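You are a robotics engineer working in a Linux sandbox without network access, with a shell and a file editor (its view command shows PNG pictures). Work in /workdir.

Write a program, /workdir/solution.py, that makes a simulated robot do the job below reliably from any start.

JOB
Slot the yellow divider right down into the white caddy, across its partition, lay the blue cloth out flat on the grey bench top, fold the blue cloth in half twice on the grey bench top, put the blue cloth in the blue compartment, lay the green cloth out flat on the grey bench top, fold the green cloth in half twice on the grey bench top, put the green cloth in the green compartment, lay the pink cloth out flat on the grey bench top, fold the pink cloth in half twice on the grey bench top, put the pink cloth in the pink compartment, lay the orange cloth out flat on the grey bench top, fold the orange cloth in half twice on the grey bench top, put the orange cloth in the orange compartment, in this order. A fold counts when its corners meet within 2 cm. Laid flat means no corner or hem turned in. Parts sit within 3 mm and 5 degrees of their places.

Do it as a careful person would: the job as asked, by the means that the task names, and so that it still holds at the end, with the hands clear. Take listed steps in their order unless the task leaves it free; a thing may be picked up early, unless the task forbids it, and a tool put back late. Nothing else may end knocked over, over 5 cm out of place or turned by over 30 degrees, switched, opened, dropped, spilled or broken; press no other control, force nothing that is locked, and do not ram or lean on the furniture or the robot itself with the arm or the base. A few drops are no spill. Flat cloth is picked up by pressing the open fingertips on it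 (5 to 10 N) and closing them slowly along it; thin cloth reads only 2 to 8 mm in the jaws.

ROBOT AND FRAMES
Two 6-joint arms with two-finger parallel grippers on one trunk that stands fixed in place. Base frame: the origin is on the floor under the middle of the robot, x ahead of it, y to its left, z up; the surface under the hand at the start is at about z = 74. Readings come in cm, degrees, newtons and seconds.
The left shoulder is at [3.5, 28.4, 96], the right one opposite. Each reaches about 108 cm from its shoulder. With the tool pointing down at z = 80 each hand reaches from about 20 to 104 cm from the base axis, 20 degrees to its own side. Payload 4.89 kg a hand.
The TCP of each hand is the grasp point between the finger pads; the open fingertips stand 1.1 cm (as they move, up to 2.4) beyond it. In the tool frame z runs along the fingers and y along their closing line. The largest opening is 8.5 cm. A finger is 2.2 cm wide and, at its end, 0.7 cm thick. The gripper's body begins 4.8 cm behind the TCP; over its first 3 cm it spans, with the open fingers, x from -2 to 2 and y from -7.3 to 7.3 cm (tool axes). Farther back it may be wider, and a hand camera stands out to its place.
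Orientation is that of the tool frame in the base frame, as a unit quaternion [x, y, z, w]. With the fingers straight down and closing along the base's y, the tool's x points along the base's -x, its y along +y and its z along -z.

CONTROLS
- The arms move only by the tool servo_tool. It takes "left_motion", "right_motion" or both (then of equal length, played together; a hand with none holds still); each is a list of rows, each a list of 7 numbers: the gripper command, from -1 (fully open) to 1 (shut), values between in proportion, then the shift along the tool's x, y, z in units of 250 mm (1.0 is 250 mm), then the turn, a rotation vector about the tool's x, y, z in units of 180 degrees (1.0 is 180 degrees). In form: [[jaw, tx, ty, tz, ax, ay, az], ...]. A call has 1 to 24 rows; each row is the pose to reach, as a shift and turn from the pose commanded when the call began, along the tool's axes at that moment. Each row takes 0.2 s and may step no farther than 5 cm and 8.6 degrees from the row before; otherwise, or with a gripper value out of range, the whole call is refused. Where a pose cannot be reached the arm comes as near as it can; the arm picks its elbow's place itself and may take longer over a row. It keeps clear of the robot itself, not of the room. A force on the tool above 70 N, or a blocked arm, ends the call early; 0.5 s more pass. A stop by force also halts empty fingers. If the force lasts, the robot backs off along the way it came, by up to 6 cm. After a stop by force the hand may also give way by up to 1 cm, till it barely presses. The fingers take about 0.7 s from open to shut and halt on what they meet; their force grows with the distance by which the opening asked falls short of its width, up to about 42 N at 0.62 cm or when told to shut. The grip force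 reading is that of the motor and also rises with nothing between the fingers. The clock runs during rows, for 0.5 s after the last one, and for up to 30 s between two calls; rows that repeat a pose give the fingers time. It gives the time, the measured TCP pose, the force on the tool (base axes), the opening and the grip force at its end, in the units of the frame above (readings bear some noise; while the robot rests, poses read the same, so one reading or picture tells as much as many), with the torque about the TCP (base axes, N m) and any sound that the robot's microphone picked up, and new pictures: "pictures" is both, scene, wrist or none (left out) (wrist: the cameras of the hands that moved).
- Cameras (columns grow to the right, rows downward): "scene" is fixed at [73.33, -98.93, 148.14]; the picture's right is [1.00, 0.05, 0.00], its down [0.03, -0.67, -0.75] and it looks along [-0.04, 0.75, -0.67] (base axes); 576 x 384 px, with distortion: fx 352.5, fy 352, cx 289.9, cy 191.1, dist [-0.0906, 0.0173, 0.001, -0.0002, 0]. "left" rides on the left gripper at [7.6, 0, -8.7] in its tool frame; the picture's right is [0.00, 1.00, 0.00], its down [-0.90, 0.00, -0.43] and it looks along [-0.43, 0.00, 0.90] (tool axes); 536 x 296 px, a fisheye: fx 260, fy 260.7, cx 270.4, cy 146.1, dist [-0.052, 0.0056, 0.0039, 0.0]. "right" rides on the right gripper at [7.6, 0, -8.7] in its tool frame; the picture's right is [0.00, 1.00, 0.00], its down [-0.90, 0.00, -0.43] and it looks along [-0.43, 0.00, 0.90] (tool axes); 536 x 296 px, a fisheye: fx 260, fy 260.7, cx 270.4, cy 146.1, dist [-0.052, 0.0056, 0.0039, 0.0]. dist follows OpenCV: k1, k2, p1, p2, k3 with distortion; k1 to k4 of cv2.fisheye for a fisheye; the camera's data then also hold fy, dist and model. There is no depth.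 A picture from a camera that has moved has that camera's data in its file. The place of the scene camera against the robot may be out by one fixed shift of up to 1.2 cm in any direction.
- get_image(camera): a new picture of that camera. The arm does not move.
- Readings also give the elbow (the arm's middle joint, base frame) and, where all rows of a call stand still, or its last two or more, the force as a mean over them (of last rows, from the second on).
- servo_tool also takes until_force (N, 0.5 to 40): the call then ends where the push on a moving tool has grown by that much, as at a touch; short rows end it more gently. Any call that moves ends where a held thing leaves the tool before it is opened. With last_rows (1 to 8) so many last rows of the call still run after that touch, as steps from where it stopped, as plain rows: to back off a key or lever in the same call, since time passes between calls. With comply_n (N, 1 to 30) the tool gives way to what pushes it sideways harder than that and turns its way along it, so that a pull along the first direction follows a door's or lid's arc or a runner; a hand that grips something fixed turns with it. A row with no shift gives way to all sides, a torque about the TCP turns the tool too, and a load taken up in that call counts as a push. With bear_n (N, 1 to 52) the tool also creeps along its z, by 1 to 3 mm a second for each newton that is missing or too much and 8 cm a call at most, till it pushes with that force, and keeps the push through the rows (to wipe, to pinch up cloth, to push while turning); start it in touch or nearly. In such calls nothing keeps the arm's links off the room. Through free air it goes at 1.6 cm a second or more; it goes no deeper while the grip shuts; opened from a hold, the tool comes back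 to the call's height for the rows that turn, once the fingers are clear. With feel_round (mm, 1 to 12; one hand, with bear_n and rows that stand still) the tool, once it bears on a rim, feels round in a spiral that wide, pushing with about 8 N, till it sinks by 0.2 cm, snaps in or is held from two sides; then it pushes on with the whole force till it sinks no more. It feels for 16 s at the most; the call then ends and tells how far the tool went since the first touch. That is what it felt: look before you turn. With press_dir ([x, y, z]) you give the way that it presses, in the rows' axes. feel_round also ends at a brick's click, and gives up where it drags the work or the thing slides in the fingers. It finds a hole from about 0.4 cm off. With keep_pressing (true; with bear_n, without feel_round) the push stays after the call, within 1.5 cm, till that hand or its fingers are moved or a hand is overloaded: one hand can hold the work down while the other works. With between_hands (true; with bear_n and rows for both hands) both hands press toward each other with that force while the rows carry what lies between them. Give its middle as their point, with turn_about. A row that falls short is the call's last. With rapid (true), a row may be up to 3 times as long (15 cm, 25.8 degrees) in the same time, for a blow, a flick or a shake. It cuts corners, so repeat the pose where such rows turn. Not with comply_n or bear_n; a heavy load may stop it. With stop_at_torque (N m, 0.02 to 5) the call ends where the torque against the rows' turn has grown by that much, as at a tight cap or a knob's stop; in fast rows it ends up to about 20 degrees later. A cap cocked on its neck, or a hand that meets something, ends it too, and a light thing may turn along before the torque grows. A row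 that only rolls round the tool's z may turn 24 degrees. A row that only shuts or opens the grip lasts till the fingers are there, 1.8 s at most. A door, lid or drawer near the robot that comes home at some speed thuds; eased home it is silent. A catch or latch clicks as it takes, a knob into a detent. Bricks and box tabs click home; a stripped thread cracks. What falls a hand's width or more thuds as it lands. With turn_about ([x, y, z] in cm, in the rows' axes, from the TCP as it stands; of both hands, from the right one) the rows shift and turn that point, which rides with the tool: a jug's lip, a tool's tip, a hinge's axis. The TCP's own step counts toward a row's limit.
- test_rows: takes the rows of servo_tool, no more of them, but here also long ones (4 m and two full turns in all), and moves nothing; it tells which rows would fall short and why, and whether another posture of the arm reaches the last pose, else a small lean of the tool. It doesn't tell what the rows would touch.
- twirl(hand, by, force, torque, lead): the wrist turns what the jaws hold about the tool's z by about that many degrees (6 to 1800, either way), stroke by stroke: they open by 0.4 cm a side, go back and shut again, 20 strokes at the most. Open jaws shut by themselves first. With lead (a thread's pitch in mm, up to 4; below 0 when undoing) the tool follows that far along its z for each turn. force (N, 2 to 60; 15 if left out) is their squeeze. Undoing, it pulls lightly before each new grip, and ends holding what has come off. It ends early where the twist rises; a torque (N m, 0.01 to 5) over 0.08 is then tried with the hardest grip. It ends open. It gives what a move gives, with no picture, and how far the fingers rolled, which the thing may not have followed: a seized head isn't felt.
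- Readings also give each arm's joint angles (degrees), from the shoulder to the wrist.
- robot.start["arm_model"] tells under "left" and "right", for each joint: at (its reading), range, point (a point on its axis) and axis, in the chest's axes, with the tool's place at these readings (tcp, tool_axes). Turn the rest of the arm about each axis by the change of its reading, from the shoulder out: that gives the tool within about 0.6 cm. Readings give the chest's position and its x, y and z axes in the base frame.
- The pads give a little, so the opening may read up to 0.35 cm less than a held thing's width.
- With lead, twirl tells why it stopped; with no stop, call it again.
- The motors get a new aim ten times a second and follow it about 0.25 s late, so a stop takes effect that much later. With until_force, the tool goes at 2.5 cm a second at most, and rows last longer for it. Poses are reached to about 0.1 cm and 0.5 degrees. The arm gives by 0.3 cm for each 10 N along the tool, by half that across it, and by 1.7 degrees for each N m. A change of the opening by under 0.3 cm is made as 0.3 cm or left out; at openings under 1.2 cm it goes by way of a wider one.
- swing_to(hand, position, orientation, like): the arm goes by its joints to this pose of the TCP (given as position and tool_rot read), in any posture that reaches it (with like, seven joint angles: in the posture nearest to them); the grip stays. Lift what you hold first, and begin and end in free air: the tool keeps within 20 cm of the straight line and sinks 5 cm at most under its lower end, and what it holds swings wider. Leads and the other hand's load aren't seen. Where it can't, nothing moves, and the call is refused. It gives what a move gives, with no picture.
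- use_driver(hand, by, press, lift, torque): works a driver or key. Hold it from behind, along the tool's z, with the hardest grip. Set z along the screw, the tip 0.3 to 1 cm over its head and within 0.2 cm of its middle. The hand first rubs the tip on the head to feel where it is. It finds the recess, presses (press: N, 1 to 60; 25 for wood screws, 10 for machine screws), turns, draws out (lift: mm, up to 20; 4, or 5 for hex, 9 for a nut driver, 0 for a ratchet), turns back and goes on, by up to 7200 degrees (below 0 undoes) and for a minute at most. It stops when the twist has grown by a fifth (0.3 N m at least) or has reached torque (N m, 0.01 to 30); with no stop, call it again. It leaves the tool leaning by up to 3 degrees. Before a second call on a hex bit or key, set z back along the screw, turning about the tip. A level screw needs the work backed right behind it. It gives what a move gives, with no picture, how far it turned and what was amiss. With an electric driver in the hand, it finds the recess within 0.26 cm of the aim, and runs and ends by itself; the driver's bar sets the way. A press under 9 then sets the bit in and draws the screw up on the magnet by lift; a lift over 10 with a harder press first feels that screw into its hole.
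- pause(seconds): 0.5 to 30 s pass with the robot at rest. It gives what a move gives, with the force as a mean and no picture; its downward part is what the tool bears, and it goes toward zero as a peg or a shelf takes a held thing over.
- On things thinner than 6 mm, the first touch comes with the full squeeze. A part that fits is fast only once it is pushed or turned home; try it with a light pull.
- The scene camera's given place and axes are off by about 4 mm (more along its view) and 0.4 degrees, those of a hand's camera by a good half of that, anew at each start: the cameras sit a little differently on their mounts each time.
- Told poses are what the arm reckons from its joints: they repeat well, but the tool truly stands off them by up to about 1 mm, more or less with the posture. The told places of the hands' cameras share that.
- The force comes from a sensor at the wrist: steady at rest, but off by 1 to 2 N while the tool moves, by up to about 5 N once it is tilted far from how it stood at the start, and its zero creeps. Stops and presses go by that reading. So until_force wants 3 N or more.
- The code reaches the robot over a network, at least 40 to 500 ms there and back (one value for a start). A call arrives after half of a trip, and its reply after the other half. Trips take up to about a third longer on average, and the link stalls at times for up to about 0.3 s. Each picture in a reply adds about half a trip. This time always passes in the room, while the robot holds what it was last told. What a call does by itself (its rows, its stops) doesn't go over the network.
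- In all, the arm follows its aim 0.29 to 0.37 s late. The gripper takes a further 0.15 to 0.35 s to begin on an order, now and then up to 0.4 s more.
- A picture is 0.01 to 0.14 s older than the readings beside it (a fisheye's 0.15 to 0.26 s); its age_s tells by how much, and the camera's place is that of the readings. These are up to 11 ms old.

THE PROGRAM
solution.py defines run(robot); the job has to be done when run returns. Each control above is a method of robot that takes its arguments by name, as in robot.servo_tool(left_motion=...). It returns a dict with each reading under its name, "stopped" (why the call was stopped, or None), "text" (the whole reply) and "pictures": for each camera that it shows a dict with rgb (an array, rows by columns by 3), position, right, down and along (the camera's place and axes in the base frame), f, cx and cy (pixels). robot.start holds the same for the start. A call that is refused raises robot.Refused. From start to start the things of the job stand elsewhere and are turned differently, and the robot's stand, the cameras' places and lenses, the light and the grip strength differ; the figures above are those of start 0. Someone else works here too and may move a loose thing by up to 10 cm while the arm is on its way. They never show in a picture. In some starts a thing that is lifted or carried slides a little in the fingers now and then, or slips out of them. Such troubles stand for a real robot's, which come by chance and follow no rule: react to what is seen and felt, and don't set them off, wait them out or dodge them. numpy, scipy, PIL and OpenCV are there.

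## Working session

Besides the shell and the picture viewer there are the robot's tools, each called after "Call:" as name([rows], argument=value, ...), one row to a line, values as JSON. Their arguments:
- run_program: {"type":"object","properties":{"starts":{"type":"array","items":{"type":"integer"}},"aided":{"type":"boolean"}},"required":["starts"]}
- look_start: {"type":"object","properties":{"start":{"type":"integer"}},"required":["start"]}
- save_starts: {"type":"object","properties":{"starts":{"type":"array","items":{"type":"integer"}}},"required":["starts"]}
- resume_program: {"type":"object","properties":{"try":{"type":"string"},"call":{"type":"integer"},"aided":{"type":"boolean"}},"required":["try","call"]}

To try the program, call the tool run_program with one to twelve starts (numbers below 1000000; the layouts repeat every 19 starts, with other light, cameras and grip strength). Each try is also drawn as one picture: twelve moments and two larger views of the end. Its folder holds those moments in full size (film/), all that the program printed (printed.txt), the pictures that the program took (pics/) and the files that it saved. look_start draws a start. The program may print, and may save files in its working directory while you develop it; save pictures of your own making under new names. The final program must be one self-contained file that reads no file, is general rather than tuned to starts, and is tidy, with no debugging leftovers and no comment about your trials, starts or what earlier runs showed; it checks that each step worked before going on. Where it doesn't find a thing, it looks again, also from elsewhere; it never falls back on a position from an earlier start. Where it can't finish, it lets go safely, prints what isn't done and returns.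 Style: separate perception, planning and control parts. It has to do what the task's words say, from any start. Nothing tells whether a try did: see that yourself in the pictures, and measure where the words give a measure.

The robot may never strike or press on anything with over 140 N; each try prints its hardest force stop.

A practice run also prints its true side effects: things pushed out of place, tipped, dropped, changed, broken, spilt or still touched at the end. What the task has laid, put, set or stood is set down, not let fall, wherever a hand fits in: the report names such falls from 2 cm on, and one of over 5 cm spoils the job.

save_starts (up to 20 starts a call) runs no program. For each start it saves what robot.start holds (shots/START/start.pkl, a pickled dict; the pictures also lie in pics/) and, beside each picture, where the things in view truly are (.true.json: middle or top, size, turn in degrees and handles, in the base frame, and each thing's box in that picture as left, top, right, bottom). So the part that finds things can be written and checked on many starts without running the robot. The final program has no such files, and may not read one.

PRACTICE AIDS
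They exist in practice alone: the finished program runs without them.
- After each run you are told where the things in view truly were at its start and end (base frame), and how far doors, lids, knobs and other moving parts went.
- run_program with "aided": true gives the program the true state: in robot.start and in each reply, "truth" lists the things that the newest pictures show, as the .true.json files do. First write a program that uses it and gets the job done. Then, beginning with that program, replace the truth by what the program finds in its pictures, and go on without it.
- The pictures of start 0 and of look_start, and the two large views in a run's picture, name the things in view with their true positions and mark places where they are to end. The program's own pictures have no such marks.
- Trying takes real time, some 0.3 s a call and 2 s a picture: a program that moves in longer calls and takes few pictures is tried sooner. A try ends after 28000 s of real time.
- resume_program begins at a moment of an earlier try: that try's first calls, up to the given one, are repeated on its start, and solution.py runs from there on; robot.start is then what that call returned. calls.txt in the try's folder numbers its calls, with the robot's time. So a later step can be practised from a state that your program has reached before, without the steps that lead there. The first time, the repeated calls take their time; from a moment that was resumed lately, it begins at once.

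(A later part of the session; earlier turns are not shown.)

```bash
cd /workdir && ls && wc -l src/*.py && cat build.sh && cat src/p0_head.py
```

```text
__pycache__
build.sh
col.py
ed.py
film.py
lg.sh
lib.py
ml.sh
mock.py
mont.py
old
peek.py
pics
res.sh
runs
sheet.py
shots
solution.py
src
start0
t1.py
t10.py
t11.py
t2.py
t3.py
t4.py
t5.py
t6.py
t7.py
t8.py
t9.py
tv.py
v
z.py
zj.py
    84 src/base0.py
     1 src/cap.py
    38 src/dev.py
    55 src/dev2.py
     8 src/dev3.py
   119 src/e.py
    20 src/e1.py
    14 src/e10.py
    13 src/e11.py
    12 src/e12.py
    24 src/e13.py
    48 src/e14.py
    30 src/e2.py
    25 src/e3.py
    33 src/e4.py
    39 src/e5.py
    77 src/e6.py
    27 src/e7.py
    36 src/e8.py
    37 src/e9.py
    82 src/ex.py
    25 src/geo.py
    92 src/p0_head.py
   302 src/p1_percep.py
   232 src/p2_cloth.py
   170 src/p3_plan.py
   330 src/p4_clothplan.py
   126 src/p5_control.py
   222 src/p6_hands.py
   245 src/p7_job.py
  2566 total
#!/bin/bash
cd /workdir
if [ -n "$1" ]; then cat src/p[0-9]*.py src/dev.py src/dev2.py src/dev3.py src/$1 > solution.py; else cat src/p[0-9]*.py > solution.py; fi
cat src/p[0-9]*.py > lib.py
python3 -m py_compile solution.py
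"""Slots the divider into the caddy, then lays out, folds and puts away four cloths.

Parts: geometry, perception, planning, control and the job itself. Units: cm, degrees, newtons.
"""
import contextlib
import itertools
from dataclasses import dataclass, replace
from functools import cached_property

import cv2
import numpy as np
from scipy import ndimage
from scipy.optimize import least_squares
from scipy.spatial.transform import Rotation

HANDS = ("left", "right")
SIDE = {"left": 1.0, "right": -1.0}
OTHER = {"left": "right", "right": "left"}
CLOTHS = ("blue", "green", "pink", "orange")

NOMINAL_BENCH_Z = 74.0
FULL_OPENING = 8.5
LEAST_OPENING = 1.4  # the fingers reach narrower openings only by a slow detour
FINGERTIP = 2.4  # how far the shut fingertips stand beyond the TCP

# The caddy in its own frame, whose x runs along the divider's slot.
CADDY_SIDE, CADDY_HEIGHT, CADDY_FLOOR = 34.0, 4.0, 0.45
LABEL_SIDE = 13.0
LABELS = {"blue": (-8.4, 8.4), "green": (-8.4, -8.4), "pink": (8.4, 8.4), "orange": (8.4, -8.4)}
DIVIDER_SIZE = np.array([33.0, 0.4, 5.2])
STAND_SIZE = (22.0, 5.0)
CLOTH_SIDE = 25.5


class Trouble(Exception):
    """A step did not go as planned."""


# ======================================================================================
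# Geometry
# ======================================================================================

def turn(axis, degrees):
    return Rotation.from_euler(axis, degrees, degrees=True).as_matrix()


def norm(v):
    return np.linalg.norm(v, axis=-1)


def unit(v):
    v = np.asarray(v, float)
    return v / (norm(v)[..., None] + 1e-12)


def heading(v):
    return float(np.degrees(np.arctan2(v[1], v[0])))


def direction(degrees):
    return np.array([np.cos(np.radians(degrees)), np.sin(np.radians(degrees))])


def leftward(v):
    return np.stack([-v[..., 1], v[..., 0]], -1)


def cross(a, b):
    return a[..., 0] * b[..., 1] - a[..., 1] * b[..., 0]


def wrap(angle, period=360.0, about=0.0):
    return (angle - about + period / 2) % period - period / 2 + about


def at_height(xy, z):
    xy = np.asarray(xy, float)[..., :2]
    return np.concatenate([xy, np.full(xy.shape[:-1] + (1,), z)], -1)


def rectangle(centre, yaw, length, width):
    """The corners of a rectangle, anticlockwise."""
    u = direction(yaw)
    signs = np.array([[1, 1], [-1, 1], [-1, -1], [1, -1]]) / 2
    return np.asarray(centre)[:2] + (signs * [length, width]) @ np.array([u, leftward(u)])


def along_sides(polygon, count):
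    """So many evenly spaced points on each side of a polygon."""
    return np.vstack(np.linspace(polygon, np.roll(polygon, -1, 0), count, endpoint=False))
```

```bash
cd /workdir && cat src/p4_clothplan.py
```

```text
# ---- handling the divider --------------------------------------------------------------

DIVIDER_GRIP = np.array([-1.9, 0.0, 2.3])  # beside the middle, so that the fingers clear the partition


def divider_grip(divider, opening=0.0):
    return Pose(divider.to_base(DIVIDER_GRIP), divider.yaw, -divider.dip, opening)


def divider_seat(caddy):
    return Placed(caddy.to_base([0, 0, DIVIDER_SIZE[2] / 2]), wrap(caddy.yaw, 180))


def slotting(seat):
    """The hand's poses that work the divider in, weaving so that it finds its way: first the far end into its slot,
    then the near end, then the notch over the partition."""
    rim = CADDY_HEIGHT - CADDY_FLOOR
    along, across, about_end = np.array([[1, 0, 0, 0, 0], [0, 1, 0, 0, 0], [0, 0.5, 0, -np.degrees(1 / DIVIDER_SIZE[0]), 0]])

    def weave(first, last, way, swings):
        return [(x, 0, z, 0, dip) + swing * way for (x, z, dip), swing in zip(np.linspace(first, last, len(swings)), swings)]

    points = [(-0.3, 0, rim + 1.8, 0, 3.5),
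              *weave((-0.3, rim + 1.05, 3.5), (-0.3, rim + 0.4, 3.5), across, [0.25, -0.25] * 3),
              *weave((-0.15, rim + 0.2, 3.5), (0.5, rim - 0.8, 3.5), across, [0.25, -0.25] * 3 + [0.17, -0.12, 0.07, 0]),
              *weave((0.5, rim - 0.8, 3), (0.65, rim - 0.8, -0.3), about_end, 0.6 * np.sin(np.linspace(0, 4 * np.pi, 33))),
              *weave((0.3, rim / 2 + 0.15, 0), (0.3, rim / 2 - 0.6, 0), along, [0.3, -0.3] * 3 + [0]), (0.3, 0, -0.4, 0, 0)]
    return [divider_grip(Placed(seat.to_base(point[:3]), seat.yaw + point[3], point[4])) for point in points]


# ---- handling cloth --------------------------------------------------------------------

IN_JAWS = 1.7  # how much of a pinched cloth is drawn up between the fingers
HEM = 2.3  # how far from its edge a cloth is pinched
FOLDED_DROP = 10.3  # how far a twice folded cloth hangs below the fingertips


@dataclass(frozen=True)
class Track:
    """A straight way over a surface for one hand, or for two side by side."""
    origin: np.ndarray
    way: np.ndarray
    yaws: dict
    sense: float = 0.0  # 1 where the left hand keeps to the left of the way, -1 where the right one does
    span: float = 0.0
    splay: float = 0.0  # how far two hands lean away from each other

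    def at(self, along, height, tilt=0.0, opening=0.0):
        """The hands' poses at a point of the track; with a positive tilt the wrists go ahead."""
        poses = {}
        for hand, yaw in self.yaws.items():
            outward = self.sense * SIDE[hand] * leftward(self.way)
            xy = self.origin[:2] + along * self.way + outward * self.span / 2
            poses[hand] = touching(xy, self.origin[2] + height, yaw, opening, tilt * self.way + self.splay * outward)
        return poses

    def moved(self, middle, by, ahead):
        """The track turned by an angle, with its origin so far ahead of a place."""
        way = direction(heading(self.way) + by)
        return replace(self, origin=middle + ahead * at_height(way, 0), way=way,
                       yaws={hand: yaw + by for hand, yaw in self.yaws.items()})

    def spanning(self, span):
        return replace(self, span=span, splay=float(np.clip(2 * (19 - span), 0, 16)))


@dataclass(frozen=True)
class Laying:
    """How a cloth is taken up, hung from the hands and laid down along a track, up to the track's origin."""
    grips: dict
    track: Track
    free: float  # how far the cloth hangs below the fingertips
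    drag: float  # how far its end is drawn over the surface
    tilt: float
    height: float = 0.3

    def turned(self, way):
        """How a direction in the cloth lies once the cloth has been laid down."""
        hand, grip = next(iter(self.grips.items()))
        return direction(heading(way) + self.track.yaws[hand] - grip.yaw)

    def hanging(self, clearance=2.5):
        return self.track.at(-self.free - self.drag - 2, self.free + clearance)

    def ascent(self, reach):
        lifts = [{hand: pose.raised(share * (self.free + 1.5)).but(opening=0.0) for hand, pose in self.grips.items()}
                 for share in (1, 0.75, 0.5, 0.25)]
        return [next(filter(reach.allows, lifts), lifts[-1]), self.hanging()]

    def descent(self):
        at, free = self.track.at, self.free
        return [at(-free - self.drag, free), at(-free - self.drag / 2, free - 1.5), at(-free, free - 3),
                at(-1.5, 3, self.tilt), at(0, self.height, self.tilt)]

    def retreat(self, opening):
        return self.track.at(0.3 + self.tilt / 12, self.height + 3.6 - self.tilt / 16, self.tilt, opening)

    def landmarks(self, reach):
        return [self.grips, *self.ascent(reach), self.descent()[-1], self.retreat(2.4)]

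    def suits(self, reach):
        stages = [reach.with_rests(stage) for stage in self.landmarks(reach)]
        return reach.allows(*stages) and reach.passes(*stages[1:3])


@dataclass(frozen=True)
class Stowing(Laying):
    """A laying that begins with a clamp on a folded cloth's crease and leads over the caddy's walls."""
    crease: Track = None

    def ascent(self, reach):
        clearance = DIVIDER_SIZE[2] + 3
        return [self.crease.at(-4, self.free), self.crease.at(-4, self.free + clearance), self.hanging(clearance)]

    def descent(self):
        return [self.hanging(), *super().descent()]


@dataclass(frozen=True)
class Stroking:
    """How each hand turns out a piece of hem: one finger holds the cloth at a track's origin, the other pushes on."""
    tracks: list

    def at(self, height, tilt, opening):
        return {hand: pose for track in self.tracks
                for hand, pose in track.at(0.6 * (opening - 1.5), height, tilt, opening).items()}

    def approach(self):
        return [self.at(1.2, 0, 1.5), self.at(0.7, -3.5, 1.5), self.at(0.2, -3.5, 1.5)]

    def push(self):
        return [self.at(0.2, -3.5, opening) for opening in (1.5, *np.linspace(1.5, FULL_OPENING, 10), FULL_OPENING)]

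    def landmarks(self, reach):
        return [self.at(7, 0, 1.5), self.at(0, 0, 1.5), self.at(0, 0, FULL_OPENING)]

    def suits(self, reach):
        return reach.allows(*self.landmarks(reach))


def in_order(options):
    return [plan for _, plan in sorted(options, key=lambda option: option[0])]


def work_spot(room, reach):
    """The place with the most room for the flat cloth where both hands can work on it."""
    xy, cell = room.bench.xy, room.bench.CELL
    steps = np.arange(-20, 20.1, cell)
    margin = np.maximum(abs(steps)[:, None], abs(steps)) - CLOTH_SIDE / 2
    crowding = cv2.filter2D(room.hindrance, -1, np.float32(np.exp(-np.maximum(margin - 1, 0) / 2)))
    cost = crowding * cell ** 2 + 0.04 * norm(xy - [55, 0]) ** 2
    near = norm(xy - [55, 0]) < 30
    for spot in at_height(xy[near][np.argsort(cost[near])[::5]], reach.bench_z):
        track = Track(spot, direction(0), {"left": -90, "right": 90}, 1, 20)
        if reach.allows(track.at(CLOTH_SIDE / 2 + 6, CLOTH_SIDE)):
            return spot
    raise Trouble("there is no room on the bench")


def place_aside(spot, room):
    """A free place behind the work spot."""
    return min((spot + [23, shift, 0] for shift in range(-15, 26, 5)),
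               key=lambda place: room.crowding(rectangle(place, 0, 22, 22)))


def bite(corner, forward, z):
    """Where to pinch beside a corner so as to hold one of its sides level, the way that side runs, and the way in."""
    side = corner.ahead if forward else corner.behind
    inward = leftward(side) if forward else -leftward(side)
    other = corner.behind if forward else corner.ahead
    narrowing = np.clip(HEM * (other @ side) / max(other @ inward, 0.3), -0.5, 2.0)
    return at_height(corner.tip + (2.8 + narrowing) * side + HEM * inward, z), side, inward


def two_hand_spreads(bites, spot, reach, room):
    """The ways to spread a cloth by the hem between two bites, the easiest first."""
    free = CLOTH_SIDE - HEM - IN_JAWS
    options = []
    for sense, flips, lean in itertools.product((1, -1), ((0, 0), (0, 1), (1, 0)), (0, 10, 18)):
        held = dict(zip(HANDS, bites[::sense]))
        chord = held["right"][0] - held["left"][0]
        swing = wrap(heading(chord) + 90)
        yaws = {hand: SIDE[hand] * (180 * flip - 90) for hand, flip in zip(HANDS, flips)}
        track = Track(spot, np.array([sense, 0.0]), yaws, sense).spanning(np.clip(norm(chord) - 1.5, 9, 19))
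        grips = {}
        for hand, (place, side, _) in held.items():
            yaw = yaws[hand] + swing + wrap(heading(side) - heading(SIDE[hand] * chord))
            grips[hand] = touching(place, place[2], yaw, 3.6, -lean * direction(yaw) * (direction(yaw) @ side))
        if abs(swing) < 125 and reach.allows(grips):
            cost = abs(swing) + 60 * sum(flips) + 2 * lean + 15 * sense - 8 * min(reach.gap(grips), 5)
            options += [(cost - 3 * tilt - 8 * drag, Laying(grips, track.moved(spot, 0, free - CLOTH_SIDE / 2), free, drag, tilt))
                        for tilt, drag in itertools.product((40, 25), (7, 4))]
    return in_order(options)


def one_hand_spreads(bites, spot, reach, room):
    """The ways to hang a cloth from one of some bites and lay it down again, the easiest first."""
    half = CLOTH_SIDE / np.sqrt(2)
    free = 2 * half - HEM - IN_JAWS - 1
    beds = [(spot + [0, shift, 0], bearing) for bearing in (-115, -90, -65, 65, 90, 115) for shift in (-5, 0, 5, 10)]
    costs = [room.crowding(rectangle(middle, bearing, 2 * half + 12, 20)) + norm(middle - spot) + abs(abs(bearing) - 90) / 6
             for middle, bearing in beds]
    options = []
    for hand, (place, side, inward), lean, facing in itertools.product(HANDS, bites, (0, 15, -15), (1, -1)):
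        yaw = wrap(heading(facing * side), about=reach.bearing(hand, place))
        grips = {hand: touching(place, place[2], yaw, 3.6, lean * direction(yaw))}
        if reach.allows(grips, {hand: grips[hand].raised(7)}):
            for cost, (middle, bearing) in zip(costs, beds):
                by = wrap(yaw + bearing - heading(inward), about=reach.bearing(hand, middle)) - yaw
                track = Track(middle, inward, {hand: yaw}).moved(middle, by, free - half)
                options.append((cost + abs(by) / 15 + abs(lean), Laying(grips, track, free, 4, 30)))
    return in_order(options)


def pair_promise(cloth, first, second, laid):
    """How likely two corners, anticlockwise in this order, are the two ends of a hem that isn't turned in."""
    chord = second.tip - first.tip
    run = (second.place - first.place) % cloth.perimeter
    bends = [abs(wrap(heading(way) - heading(chord))) for way in (first.ahead, -second.behind)]
    doubt = ((max(norm(chord) - CLOTH_SIDE - 0.5, 0) / 1.5) ** 2 + (max(run - CLOTH_SIDE - 1, 0) / 7) ** 2
             + (max(CLOTH_SIDE - 3 - run, 0) / 3.5) ** 2 + (max(max(bends) - 45, 0) / 30) ** 2)
    if cloth.opened > 0.72:
        doubt += np.clip(CLOTH_SIDE - 1.5 - norm(chord), 0, 3) + 2 * (1 - cross(unit(chord), laid))
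    return np.sqrt(first.promise * second.promise) * (np.exp(-doubt / 2) + 0.02) * (13 < norm(chord) < 33)


def spreads(cloth, spot, reach, room, shunned, laid, most_hands):
    """The ways to open a cloth out, the most promising first.

    They keep off the shunned places. 'laid' is the way that the cloth was last laid down, or zero.
    """
    hull = cv2.convexHull(np.float32(cloth.outline))[:, 0]
    corners, lifted = [], laid.any()
    for corner in cloth.corners():
        promise = corner.promise + (0.15 if lifted else 0.02) * corner.pointed * (depth_inside(hull, corner.tip) < 1)
        promise *= 0.2 ** sum(norm(corner.tip - place) < 5 for place in shunned)
        corners.append(replace(corner, promise=promise / (1 + room.crowding(rectangle(corner.tip, 0, 5, 5)) / 4)))
    choices = [(-corner.promise * (0.03 if lifted else 0.2) * min(norm(corner.tip - cloth.middle) / 14, 1.2),
                (one_hand_spreads, corner, corner)) for corner in corners]
    if most_hands == 2:
        choices += [(-pair_promise(cloth, *pair, laid), (two_hand_spreads, *pair))
                    for pair in itertools.permutations(corners, 2)]
    for planner, first, second in in_order(choice for choice in choices if choice[0] < 0):
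        bites = bite(first, True, reach.bench_z), bite(second, False, reach.bench_z)
        if all(room.fingers_fit(place) for place, _, _ in bites):
            yield from itertools.islice((plan for plan in planner(bites, spot, reach, room) if plan.suits(reach)), 4)


def hems_to_stroke(cloth, laid, stroked):
    """The near and the far hem, as far as they are worth stroking out; the one that was held last comes first."""
    options = []
    for hem in cloth.hems():
        times = sum(hem.outward @ way > 0.7 for way in stroked)
        need = max(hem.nicks + hem.short * (1 if hem.outward @ laid > 0 else 0.7))
        if abs(hem.outward[0]) > 0.7 and times < 2 and len(stroked) < 3 and (need > 0.6 or not stroked):
            options.append((0.5 * times - need if stroked else -hem.outward @ laid, hem))
    return in_order(options)


def strokings(hem, z):
    """The ways to stroke out both ends of a hem; where a corner is missing, the stroke turns toward it."""
    for share in (1, 0):
        tracks = []
        for hand, k in zip(HANDS, np.argsort(-hem.ends[:, 1])):
            inward = unit(hem.ends[1 - k] - hem.ends[k])
            fan = share * np.clip((hem.nicks[k] - 0.4) / (hem.short[k] + 0.5), 0, 0.8)
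            way = unit(hem.outward - fan * inward)
            back = np.clip(hem.short[k] + 2 * hem.nicks[k] + 1 + fan, 4.6 + fan, 9)
            origin = hem.ends[k] + 2.1 * (1 - fan) * inward - back * way
            tracks.append(Track(at_height(origin, z), way, {hand: wrap(heading(way) + 90, 180, -90 * SIDE[hand])}))
        yield Stroking(tracks)


def midlines(frame, z, inset):
    """The tracks that put both hands on a midline of a frame, with their cameras outward."""
    middles = (frame + np.roll(frame, -1, 0)) / 2 - frame.mean(0)
    for to_left, sense in itertools.product(middles, (1, -1)):
        swing = wrap(heading(to_left) - 90)
        if abs(swing) < 100:
            yield Track(at_height(frame.mean(0), z), -sense * leftward(unit(to_left)),
                        {hand: swing - 90 * SIDE[hand] for hand in HANDS}, sense, 2 * (norm(to_left) - inset)), swing


def first_folds(cloth, spot, room, laid):
    """The ways to lift the flat cloth by its midline and lay it down doubled, turned to suit the second fold.

    The half that ends up underneath loses length in the bend, so the pinch lies a little behind the midline.
    """
    free = CLOTH_SIDE / 2 - IN_JAWS
    options = []
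    for (line, swing), across, tilt, shift in itertools.product(
            midlines(cloth.frame, spot[2], 1.9), (-75, -60, -45, 45, 60, 75), (35, 20, 5), (0, -5, 5)):
        middle = spot + [0, shift, 0]
        track = line.moved(middle, across - swing, free + 0.7 - CLOTH_SIDE / 4)
        bed = rectangle(middle[:2] - 2 * track.way, heading(track.way), 22, CLOTH_SIDE + 4)
        cost = (abs(swing) + abs(across - swing) / 4 + abs(abs(across) - 65) - 2 * tilt + 60 * (line.way @ laid)
                + abs(shift) + room.crowding(bed))
        options.append((cost, Laying(line.at(-0.3, 0, 0, 3.4), track, free, 8, tilt, 1.6)))
    return in_order(options)


def second_folds(cloth, spot):
    """The ways to lift the doubled cloth by its short midline and lay it down doubled again."""
    options = []
    for (line, swing), splay in itertools.product(midlines(cloth.frame, spot[2], 2.1), (6, 9, 12, 16, 20)):
        if line.span < CLOTH_SIDE / 2:
            line = replace(line, splay=splay)
            track = line.moved(spot, -swing, FOLDED_DROP + 0.7 - CLOTH_SIDE / 4)
            cost = 5 * splay + abs(swing) + 5 * line.sense * np.sign(spot[0] - 48)
            options.append((cost, Laying(line.at(0, 0.3, 0, 5.3), track, FOLDED_DROP, 8, 0, 0.7)))
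    return in_order(options)


def stowings(cloth, laid, open_corner, goal, reach):
    """The ways to take a folded cloth by its crease, which lies the way it was laid, and lay it down about a goal."""
    middles = (cloth.frame + np.roll(cloth.frame, -1, 0)) / 2
    rear, front = middles[np.argmin(middles @ laid)], middles[np.argmax(middles @ laid)]
    way = unit(front - rear)
    place = at_height(rear + FOLDED_DROP * way, reach.bench_z)
    options = []
    for hand, quarter, side in itertools.product(HANDS, (90, -90), (0, 90, 180, 270)):
        yaw = wrap(heading(way) + quarter, about=reach.bearing(hand, place))
        crease = Track(place, way, {hand: yaw})
        by = wrap(goal.yaw + side + quarter, about=reach.bearing(hand, goal.position)) - yaw
        track = crease.moved(goal.position + at_height(direction(heading(open_corner) + by), 0), by, FOLDED_DROP - 6)
        options.append((abs(by) + abs(yaw) / 4 + norm(goal.position - reach.base[hand]),
                        Stowing(crease.at(2, 0.2, 5, 4.5), track, FOLDED_DROP, 4.5, 0, 1.0, crease)))
    return in_order(options)
```

```bash
cd /workdir && cat src/p6_hands.py && cat src/e14.py
```

```text
class Hands:
    """What the hands do over the bench."""

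    def __init__(self, arms, reach):
        self.arms, self.reach = arms, reach

    def route(self, *stages):
        """The way to the first of some stages and on through the others; a hand that has no part in them rests."""
        now = self.arms.poses()
        route = self.reach.route(now, stages[0]) + [self.reach.with_rests(stage, now) for stage in stages[1:]]
        moving = [hand for hand in HANDS
                  if hand in stages[0] or not all(self.arms.is_at(hand, stage[hand]) for stage in route)]
        return [{hand: stage[hand] for hand in moving} for stage in route]

    def travel(self, *stages):
        self.arms.follow(self.route(*stages))

    def choose(self, plans):
        """The first of some plans that the arms can carry out."""
        for plan in itertools.islice((plan for plan in plans if plan.suits(self.reach)), 40):
            if self.arms.can_follow(self.route(*plan.landmarks(self.reach))):
                return plan
        raise Trouble("the arms cannot get at it")

    def lifts(self, hands, *heights):
        return [{hand: now.raised(height) for hand, now in self.arms.poses(hands).items()} for height in heights]

    def holding(self, least=0.02):
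        return [hand for hand in HANDS if self.arms.opening[hand] == 0 and self.arms.width(hand) > least]

    def check_hold(self, hands, least=0.02):
        if len(self.holding(least)) < len(hands):
            raise Trouble("the fingers hold nothing")

    def feel(self, hand, point, yaw, above=1.2, press=4):
        """Presses the shut fingertips on a surface at about a point. Gives the surface's height."""
        pose = touching(point, point[2], yaw)
        self.travel({hand: pose.raised(above)})
        self.arms.move([{hand: pose.raised(-1.0)}], step=0.25, until_force=press)
        self.arms.move(self.lifts([hand], 0, 0, 0), bear_n=press)
        return self.arms.pose(hand).tips[2]

    # ---- the divider ----

    def take(self, hand, grip):
        self.arms.follow([{hand: grip}], step=0.5, until_force=8)
        self.arms.shut([hand])
        self.check_hold([hand])

    def carry(self, hand, goal):
        """Lifts what a hand holds straight up to a goal's height, and takes it there."""
        self.arms.follow([{hand: self.arms.pose(hand).at(z=goal.position[2])}, {hand: goal}, {hand: goal}], step=2)
        self.check_hold([hand])

    def slot(self, hand, seat):
        """Works the held divider down toward its seat. Gives how far above it the divider has stopped."""
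        self.arms.move([{hand: pose} for pose in slotting(seat)], step=0.3, until_force=18)
        self.check_hold([hand])
        return self.arms.pose(hand).position[2] - divider_grip(seat).position[2]

    def put_back(self, hand, grip):
        self.carry(hand, grip.raised(7))
        self.arms.move([{hand: grip}], step=0.4, until_force=8)

    # ---- cloth ----

    def pinch(self, poses):
        """Presses the open fingertips on cloth, shuts them along it and lifts a little."""
        self.travel(*({hand: pose.raised(height) for hand, pose in poses.items()} for height in (0.9, 0.4, 0.18)))
        self.arms.shut(poses, rows=int(1.4 * max(pose.opening for pose in poses.values()) + 0.6), bear_n=7)
        self.arms.move(self.lifts(poses, 0.25, 0.3, 0.35, 0.5, 3))
        self.check_hold(poses, 0.12)

    def lay(self, plan, opening=2.4):
        """Lays the hanging cloth down and lets go of it."""
        self.check_hold(plan.grips)
        self.arms.follow(plan.descent(), step=2.7)
        self.arms.open(plan.grips, opening)
        self.arms.move([plan.retreat(opening)], step=2)

    def spread(self, plan):
        """Lifts a cloth till it hangs free, and lays it down along the plan's track."""
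        self.pinch(plan.grips)
        self.arms.follow(plan.ascent(self.reach), step=4)
        self.lay(self.stretch(plan) if len(plan.grips) == 2 else plan, 1.5)

    def stretch(self, plan):
        """Draws the hands apart till the cloth between them is just taut. Gives the plan for that span."""
        widest = replace(plan, track=plan.track.spanning(1.3 * CLOTH_SIDE))
        self.arms.move([widest.hanging()], step=0.2, until_force=3)
        left, right = self.arms.poses().values()
        return replace(plan, track=plan.track.spanning(norm(left.tips - right.tips) - 0.4))

    def stroke(self, plan):
        self.travel(*plan.approach())
        self.arms.follow(plan.push(), bear_n=5)

    def fold(self, plan):
        self.pinch(plan.grips)
        self.arms.follow(plan.ascent(self.reach), step=2.7)
        self.lay(plan)

    def clamp(self, crease):
        """Takes a folded cloth by its crease: one finger stands on the cloth, the other scrapes the crease up to it.

        Jaws that stay wide hold a hollow loop, which the inner layers would slide out of; they grip again, tilted.
        """
        self.travel(*(crease.at(2.25, height, 5, 4.5) for height in (1.5, 0.6, 0.2)))
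        openings = 4.5, 4.5, *np.linspace(4.5, LEAST_OPENING, 7)
        self.arms.move([crease.at(opening / 2, 0.2, 5, opening) for opening in openings], bear_n=5)
        for tilt, next_tilt in ((5, 32), (32, -25), (-25, 15), (15, None)):
            self.arms.move([crease.at(0.3, 0.2, tilt)] * 3)
            self.arms.move([crease.at(0.3, 0.4, tilt), crease.at(0, 1.5, tilt)])
            if next_tilt is None or not self.holding(0.62):
                break
            self.arms.move([crease.at(0.3, 0.3, tilt)])
            self.arms.open(crease.yaws, 2.4)
            self.arms.move([crease.at(0.3, 0.25, next_tilt, opening) for opening in (2.4, 1.9, LEAST_OPENING)])
        self.check_hold(crease.yaws, 0.12)

    def let_go(self, spot):
        """Opens and clears the hands. A cloth that hangs from them is first laid down about a spot."""
        held = self.arms.poses(self.holding())
        if any(pose.tips[2] > spot[2] + 5 for pose in held.values()):
            shift = spot - np.mean([pose.tips for pose in held.values()], 0)
            stages = [{hand: self.reach.drawn_in(hand, pose.but(position=pose.position + by)) for hand, pose in held.items()}
                      for by in (at_height(shift, 0) - [7, 0, 0], shift + [7, 0, 2])]
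            self.arms.move(self.route(*stages), step=2.7)
        self.arms.open(HANDS, 3.0)
        self.arms.move([{hand: self.reach.drawn_in(hand, now.raised(8)) for hand, now in self.arms.poses().items()}])


class Lookout:
    """Takes the hands' cameras to where they are needed, and keeps what they have shown."""

    def __init__(self, hands):
        self.hands, self.arms, self.reach = hands, hands.arms, hands.reach
        self.bench = BenchMap()
        self.caddy = None
        self.bare_labels = set(CLOTHS)
        self.hand = "right"  # the leading hand, which is the one on the caddy's side

    @property
    def z(self):
        return self.reach.bench_z

    def look_from(self, hand, pose):
        pose = self.reach.drawn_in(hand, pose)
        self.arms.move(self.hands.route({hand: pose}, {hand: pose}))
        return self.arms.look(hand)

    def look_down(self, xy, height):
        """Takes a picture from over a place, with the leading hand where it can get there."""
        options = {hand: self.reach.lookout(hand, xy, self.z + height, self.arms.pose(hand).yaw) for hand in HANDS}
        hand = min(HANDS, key=lambda hand: options[hand][0] + 5 * (hand != self.hand))
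        view = self.look_from(hand, options[hand][1] or self.reach.rest(hand))
        if self.caddy:
            self.bench.update(view, self.z)
        return view

    def search(self, name, spot, first_views):
        """Gives what 'spot' finds in the first picture that shows it, looking over the whole bench if need be."""
        further = (self.look_down(xy, 50) for xy in ((60, -40), (75, -15), (45, -15), (45, 25), (75, 25)))
        for view in itertools.chain(first_views, further):
            found = spot(view)
            if found:
                return found, view
        raise Trouble(f"the {name} is nowhere to be seen")

    def note_caddy(self, caddy):
        self.caddy = caddy
        self.bench.solids["caddy"] = rectangle(caddy.position, caddy.yaw, CADDY_SIDE + 2, CADDY_SIDE + 2)

    def see_caddy(self):
        caddy, view = self.search("caddy", lambda view: spot_caddy(view, self.z),
                                  [self.look_down(self.caddy.position[:2], 42)])
        if self.bare_labels:
            self.note_caddy(measure_caddy([view], caddy, self.bare_labels)[0])
        elif norm(caddy.position - self.caddy.position) > 1.5:
            self.note_caddy(caddy)
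        return view

    def survey(self):
        """Finds the caddy, and from it the bench's height and the true place of the leading hand's camera."""
        self.note_caddy(self.search("caddy", lambda view: spot_caddy(view, self.z), [self.arms.look("scene")])[0])
        self.hand = min(HANDS, key=lambda hand: norm(self.caddy.position - self.reach.base[hand]))
        views, side = [self.see_caddy()], SIDE[self.hand]
        for inward, height, yaw, lean in ((8, 32, 90, -22), (0, 20, 0, -18), (-4, 30, -90, -22), (34, 30, -90, 8)):
            place = self.caddy.position[:2] - [0, side * inward]
            views.append(self.look_from(self.hand, viewpoint(place, self.z + height, -side * yaw, lean)))
        caddy, _ = measure_caddy(views, self.caddy, calibrate=True, height_leeway=5)
        floor = self.hands.feel(self.hand, caddy.to_base([*LABELS["blue"], 0]), 0.0)
        caddy, self.arms.mount_error[self.hand] = measure_caddy(
            views, Placed(at_height(caddy.position, floor), caddy.yaw), calibrate=True)
        self.note_caddy(caddy)
        self.reach.bench_z = floor - CADDY_FLOOR
        return views

    def see_divider(self):
        """Measures the caddy, and the divider in its stand."""
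        views = self.survey()
        divider, _ = self.search("upright divider", lambda view: spot_divider(view, self.z + 5.8), views)
        divider = measure_divider(views, replace(divider, yaw=wrap(divider.yaw, 180)))
        self.bench.solids["stand"] = rectangle(divider.position, divider.yaw, *STAND_SIZE)
        return divider

    def see_cloth(self, colour, height, thickness, near=None):
        """Looks at a cloth, from elsewhere if need be, till its whole outline shows. None if it isn't on the bench."""
        elsewhere = [(55, 0), (75, 25), (75, -25), (50, 35)]
        cloth = None
        for _ in range(7):
            near = self.bench.place_of(colour) if near is None else near
            if near is None and not elsewhere:
                break
            near = elsewhere.pop(0) if near is None else near
            cloth = find_cloth(self.look_down(near, height), colour, self.z + thickness, near, self.bench.solids["caddy"])
            if cloth and cloth.whole:
                break
            near, height = cloth and cloth.middle, min(height + 5, 55)
        return cloth


OFFS = [(0,0),(0,5),(-5,0),(-15,0),(-10,0),(0,10),(5,0),(-10,5),(0,-5),(5,5),(-10,-5),(5,-10)]
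def prelude(robot):
    lo = Lookout(Hands(Arms(robot), Reach(robot.start))); lo.survey()
    lo.bench.solids["stand"] = rectangle(lo.caddy.position + [0, 21, 0], 0, 34, 5)
    s = ClothStep(lo, "blue"); s.moves = iter(range(4)); s.leeway = 5
    s.near = np.array(TRUTH["blue cloth"]["centre"][:2])
    return lo, s
def first(s):
    H = s.hands
    c = s.see(38, 0.15); s.spread(c, s.spot()); c = s.see(48, 0.15); s.stroke(c); c = s.see(48, 0.15)
    if c.unevenness() > 0.3: s.stroke(c); c = s.see(48, 0.15)
    spot = s.spot(); plan = H.choose(first_folds(c, spot, s.room(), s.laid)); note_sides(s.colour, plan, 1)
    H.fold(plan); s.note_laid(spot, plan)
    return s.see(42, 0.4)
def trial(robot):
    lo, s = prelude(robot); H, A = s.hands, s.arms
    v = VARS[OFFS.index(which(robot)) % len(VARS)]; print("VAR", v)
    doubled = first(s); spot = s.spot(); options = []
    for (line, swing), splay in itertools.product(midlines(doubled.frame, spot[2], v.get("inset", 1.9)), (6, 9, 12, 16, 20)):
        if line.span < CLOTH_SIDE / 2:
            line = replace(line, splay=splay); free = 12.9 - v["w"] / 2
            track = line.moved(spot, -swing, free + 0.7 - CLOTH_SIDE / 4)
            options.append((5 * splay + abs(swing) + 5 * line.sense * np.sign(spot[0] - 48), Laying(line.at(0, 0.3, 0, v["w"]), track, free, 8, 0, 0.7)))
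    plan = H.choose(in_order(options)); note_sides("blue", plan, 2); poses = plan.grips
    ch = max(HANDS, key=lambda h: poses[h].xy @ s.laid); oh = OTHER[ch]; rows = int(1.4 * v["w"] + 0.6)
    if v.get("seq"):
        H.travel(*({ch: poses[ch].raised(h), oh: poses[oh].raised(0.9)} for h in (0.9, 0.4, 0.18)))
        A.shut([ch], rows=rows, bear_n=7); A.look(oh)
        A.move([{oh: poses[oh].raised(0.18)}]); A.shut([oh], rows=rows, bear_n=4)
    else:
        H.travel(*({hand: pose.raised(height) for hand, pose in poses.items()} for height in (0.9, 0.4, 0.18)))
        A.shut(poses, rows=rows, bear_n=v.get("n", 7))
    A.look(oh); A.look(ch); n = _N[0]
    A.move(H.lifts(poses, 0.25, 0.3, 0.35, 0.5, 3)); w = [A.width(oh), A.width(ch)]
    A.follow(plan.ascent(s.reach), step=2.7); A.look(oh)
    hang = A.pose(oh).tips[2] - corners_of("blue")[order(), 2]
    H.lay(plan); open_corner = -unit(plan.turned(s.laid) + plan.track.way); s.note_laid(spot, plan)
    cloth = s.see(30, 0.7); e = cloth.second_fold_error(open_corner)
    print("\nRES", v, n, "W", w, "len", fmt(abs(LAY[2][order()])), "curl", fmt(LAY["z"][order()]), "hang", fmt(hang), layers("blue", s.laid), f"E{e:.1f}")
    ways = []; _after(Hands, "lay", lambda self, r, p, *a: ways.append(p.track.way))
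    ws = []; _after(Hands, "clamp", lambda self, r, c: ws.append([self.arms.width(h) for h in c.yaws]))
    s.stow(cloth, open_corner)
    print("\nRES    stow", ws, layers("blue", ways[-1]))
def run(robot):
    try: trial(Spy(robot))
    except Stop: print("VAR STOP")
    except Exception: print("RES", _tb.format_exc()[-500:])
VARS = [dict(w=6.1, seq=1), dict(w=7.4), dict(w=5.3, inset=1.2), dict(w=5.3, n=14)]
```

```bash
cd /workdir && cat src/p7_job.py
```

```text
# ======================================================================================
# The job
# ======================================================================================

class Step:
    def __init__(self, lookout):
        self.lookout, self.hands, self.arms, self.reach = lookout, lookout.hands, lookout.arms, lookout.reach


class DividerStep(Step):
    """Takes the divider from its stand and slots it into the caddy."""

    name = "slotting the divider into the caddy"

    def do(self):
        divider = None
        for _ in range(5):
            try:
                self.carry_in(divider or self.lookout.see_divider())
            except Trouble as trouble:
                print(f"The divider needs another go: {trouble}.")
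            divider = self.feel_in_slot() if self.lookout.caddy else None
            if divider and abs(divider_seat(self.lookout.caddy).to_own(divider.to_base(DIVIDER_ENDS))[:, 2]).max() < 0.3:
                return
        raise Trouble("the divider would not go home")

    def holds(self, view):
        return divider_in_place(view, divider_seat(self.lookout.caddy))

    def carry_in(self, divider):
        """Carries the divider into its slot, or back to where it stood if it doesn't go in."""
        hand, caddy = self.lookout.hand, self.lookout.caddy
        if not divider_in_place(self.lookout.look_from(hand, divider_grip(divider, 3.0).raised(4)), divider):
            raise Trouble("it has been moved")
        try:
            self.hands.take(hand, divider_grip(divider, 3.0))
            self.hands.carry(hand, slotting(divider_seat(caddy))[0])
            view = self.arms.look(hand)
            if sum(label_in_place(view, caddy, colour) for colour in CLOTHS) < 2:
                raise Trouble("the caddy has been moved")
            if self.hands.slot(hand, divider_seat(caddy)) > 0.6:
                raise Trouble("it has not found its slot")
        except Trouble:
            if self.hands.holding():
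                self.hands.put_back(hand, divider_grip(divider))
            raise
        finally:
            self.arms.open([hand], 3.0)

    def feel_in_slot(self):
        """The divider's pose, from a press on either end, if it stands in its slot. Otherwise None."""
        if not self.holds(self.lookout.see_caddy()):
            return None
        hand, seat = self.lookout.hand, divider_seat(self.lookout.caddy)
        tops = seat.to_base(DIVIDER_ENDS + [0, 0, DIVIDER_SIZE[2] / 2])
        near, far = (self.hands.feel(hand, top, seat.yaw - 90 * SIDE[hand], CADDY_HEIGHT + 0.5) - top[2] for top in tops)
        return Placed(seat.to_base([0, 0, (near + far) / 2]), seat.yaw, heading([norm(tops[1] - tops[0]), near - far]))


class ClothStep(Step):
    """Lays a cloth out, folds it twice and puts it away. Where a part of that turns out badly, it starts afresh."""

    MOST_ATTEMPTS, MOST_MOVES = 7, 45
    PATIENCE = 4  # after so many fruitless spreads with two hands the cloth is hung from one corner

    def __init__(self, lookout, colour):
        super().__init__(lookout)
        self.colour = colour
        self.name = f"laying out, folding and putting away the {colour} cloth"
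        self.moves = iter(range(self.MOST_MOVES))
        self.patience = self.PATIENCE
        self.clearings = 3  # how often another cloth may yet be laid aside
        self.leeway = 0.0  # how much of the checks' safety margin is given up
        self.near = None  # where the cloth was last laid down
        self.laid = np.zeros(2)  # the way that it was laid down
        self.shunned = []  # the places where pinching it is of no use
        self.stroked = []  # the hems that have been stroked out since

    def do(self):
        for attempt in range(self.MOST_ATTEMPTS):
            self.leeway = 0.07 * attempt
            try:
                return self.stow(*self.fold_again(self.fold(self.lay_flat())))
            except Trouble as trouble:
                self.recover(trouble)
        raise Trouble(f"the {self.colour} cloth went wrong time after time")

    def holds(self, view):
        return label_covered(view, self.lookout.caddy, self.colour)

    def recover(self, trouble):
        print(f"The {self.colour} cloth needs another go: {trouble}.")
        self.hands.let_go(self.spot())

    def room(self):
        return Room(self.lookout.bench, self.colour)

    def spot(self):
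        return work_spot(self.room(), self.reach)

    def note_laid(self, spot, plan):
        self.lookout.bench.forget(self.colour)
        self.near, self.laid, self.shunned, self.stroked = spot[:2], plan.track.way, [], []

    def see(self, height, thickness):
        cloth = self.lookout.see_cloth(self.colour, height, thickness, self.near)
        if cloth is None:
            raise Trouble("it is not on the bench")
        return cloth

    # ---- laying out ----

    def lay_flat(self):
        """Spreads and smooths the cloth till nothing is turned in. Gives the flat cloth."""
        limit = -0.05
        for _ in self.moves:
            try:
                cloth = self.lookout.see_cloth(self.colour, 38 if self.near is None else 48, 0.15, self.near)
                if cloth is None:
                    self.take_out()
                    continue
                if cloth.opened > 0.8 or cloth.opened > 0.66 and cloth.dent() < 2.5:
                    limit, self.patience = min(limit + 0.04, 0.4), self.PATIENCE
                    if cloth.unevenness() > (limit if self.stroked else -0.25) and self.stroke(cloth):
                        continue
                    if cloth.unevenness() <= limit:
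                        return cloth
                if not self.make_room():
                    self.spread(cloth, self.spot())
            except Trouble as trouble:
                self.recover(trouble)
        raise Trouble("it would not lie flat")

    def spread(self, cloth, spot):
        most_hands = 2 if self.patience > 0 else 1
        plan = self.hands.choose(spreads(cloth, spot, self.reach, self.room(), self.shunned, self.laid, most_hands))
        try:
            self.hands.spread(plan)
        except Trouble:
            missed = [hand for hand in plan.grips if hand not in self.hands.holding(0.12)]
            self.shunned += [plan.grips[hand].xy for hand in missed or plan.grips]
            raise
        self.patience = self.patience - 1 if len(plan.grips) == 2 else self.PATIENCE
        self.note_laid(spot, plan)

    def stroke(self, cloth):
        """Strokes out the hem that needs it most. Gives whether there was one to be tried."""
        hems = hems_to_stroke(cloth, self.laid, self.stroked)
        if hems:
            self.stroked.append(hems[0].outward)
            self.hands.stroke(self.hands.choose(strokings(hems[0], self.reach.bench_z)))
        return bool(hems)

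    def make_room(self):
        """Lays another cloth aside if it lies where this one is to be laid out. Gives whether there was one."""
        spot = self.spot()
        others = set(self.lookout.bench.cloths_in(rectangle(spot, 0, CLOTH_SIDE, CLOTH_SIDE))) - {self.colour}
        if not others or self.clearings == 0:
            return False
        self.clearings -= 1
        other = ClothStep(self.lookout, min(others))
        cloth, room = other.see(42, 0.15), other.room()
        plan = self.hands.choose(spreads(cloth, spot, self.reach, room, [], other.laid, 1))
        self.hands.pinch(plan.grips)
        self.arms.follow(plan.ascent(self.reach)[:1], step=4)
        self.hands.let_go(place_aside(spot, room))
        self.lookout.look_down(spot[:2] + [15, 0], 48)
        return True

    def take_out(self):
        """Takes the cloth out of the caddy and lays it on the bench."""
        view, spot = self.lookout.see_caddy(), self.spot()
        caddy = self.lookout.caddy
        for place in places_in_caddy(view, caddy, self.colour):
            if all(norm(place[:2] - tried) > 2 for tried in self.shunned):
                self.shunned.append(place[:2])
                bites = [(place, direction(caddy.yaw + by), direction(caddy.yaw + by + 90)) for by in (0, 90)]
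                plan = self.hands.choose(one_hand_spreads(bites, spot, self.reach, self.room()))
                self.hands.spread(plan)
                self.lookout.bare_labels.add(self.colour)
                return self.note_laid(spot, plan)
        raise Trouble("it is nowhere to be seen")

    # ---- folding and putting away ----

    def fold(self, flat):
        spot = self.spot()
        plan = self.hands.choose(first_folds(flat, spot, self.room(), self.laid))
        self.hands.fold(plan)
        self.note_laid(spot, plan)
        cloth = self.see(42, 0.4)
        self.shunned = [corner for corner in cloth.frame if (corner - cloth.middle) @ self.laid > 0]
        if cloth.first_fold_error(self.laid) > self.leeway:
            raise Trouble("the corners of the first fold don't meet")
        return cloth

    def fold_again(self, doubled):
        """Gives the folded cloth and the direction of the corner where its four own corners lie."""
        spot = self.spot()
        plan = self.hands.choose(second_folds(doubled, spot))
        self.hands.fold(plan)
        open_corner = -unit(plan.turned(self.laid) + plan.track.way)
        self.note_laid(spot, plan)
        cloth = self.see(30, 0.7)
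        self.shunned = [corner for corner in cloth.frame if unit(corner - cloth.middle) @ open_corner < 0.7]
        self.patience = 0
        if cloth.second_fold_error(open_corner) > self.leeway:
            raise Trouble("the corners of the second fold don't meet")
        return cloth, open_corner

    def stow(self, cloth, open_corner):
        caddy = self.lookout.caddy
        goal = Placed(caddy.to_base([*LABELS[self.colour], 0]), caddy.yaw)
        plan = self.hands.choose(stowings(cloth, self.laid, open_corner, goal, self.reach))
        self.hands.clamp(plan.crease)
        self.arms.follow(plan.ascent(self.reach), step=2.7)
        if not label_in_place(self.arms.look(*plan.grips), caddy, self.colour):
            self.hands.let_go(self.spot())
            self.lookout.see_caddy()
            raise Trouble("the caddy has been moved")
        self.hands.lay(plan)
        self.lookout.bench.forget(self.colour)
        self.lookout.bare_labels.discard(self.colour)
        view = self.lookout.look_down(goal.position[:2], 30)
        if stowing_error(view, caddy, self.colour, plan.turned(open_corner)) > 2 * self.leeway:
            self.take_out()
            raise Trouble("it did not stay folded in its compartment")


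def run(robot):
    lookout = Lookout(Hands(Arms(robot), Reach(robot.start)))
    steps = [DividerStep(lookout)] + [ClothStep(lookout, colour) for colour in CLOTHS]
    done = []
    try:
        for step in steps:
            step.do()
            done.append(step)
        view = lookout.see_caddy()
        done = [step for step in steps if step.holds(view)]
    except Trouble as trouble:
        print(f"Giving up: {trouble}.")
    with contextlib.suppress(Trouble):
        lookout.hands.travel(lookout.reach.with_rests({}, lookout.arms.poses()))
    undone = [step.name for step in steps if step not in done]
    print("Not done: " + "; ".join(undone) + "." if undone else "The job is done.")
```

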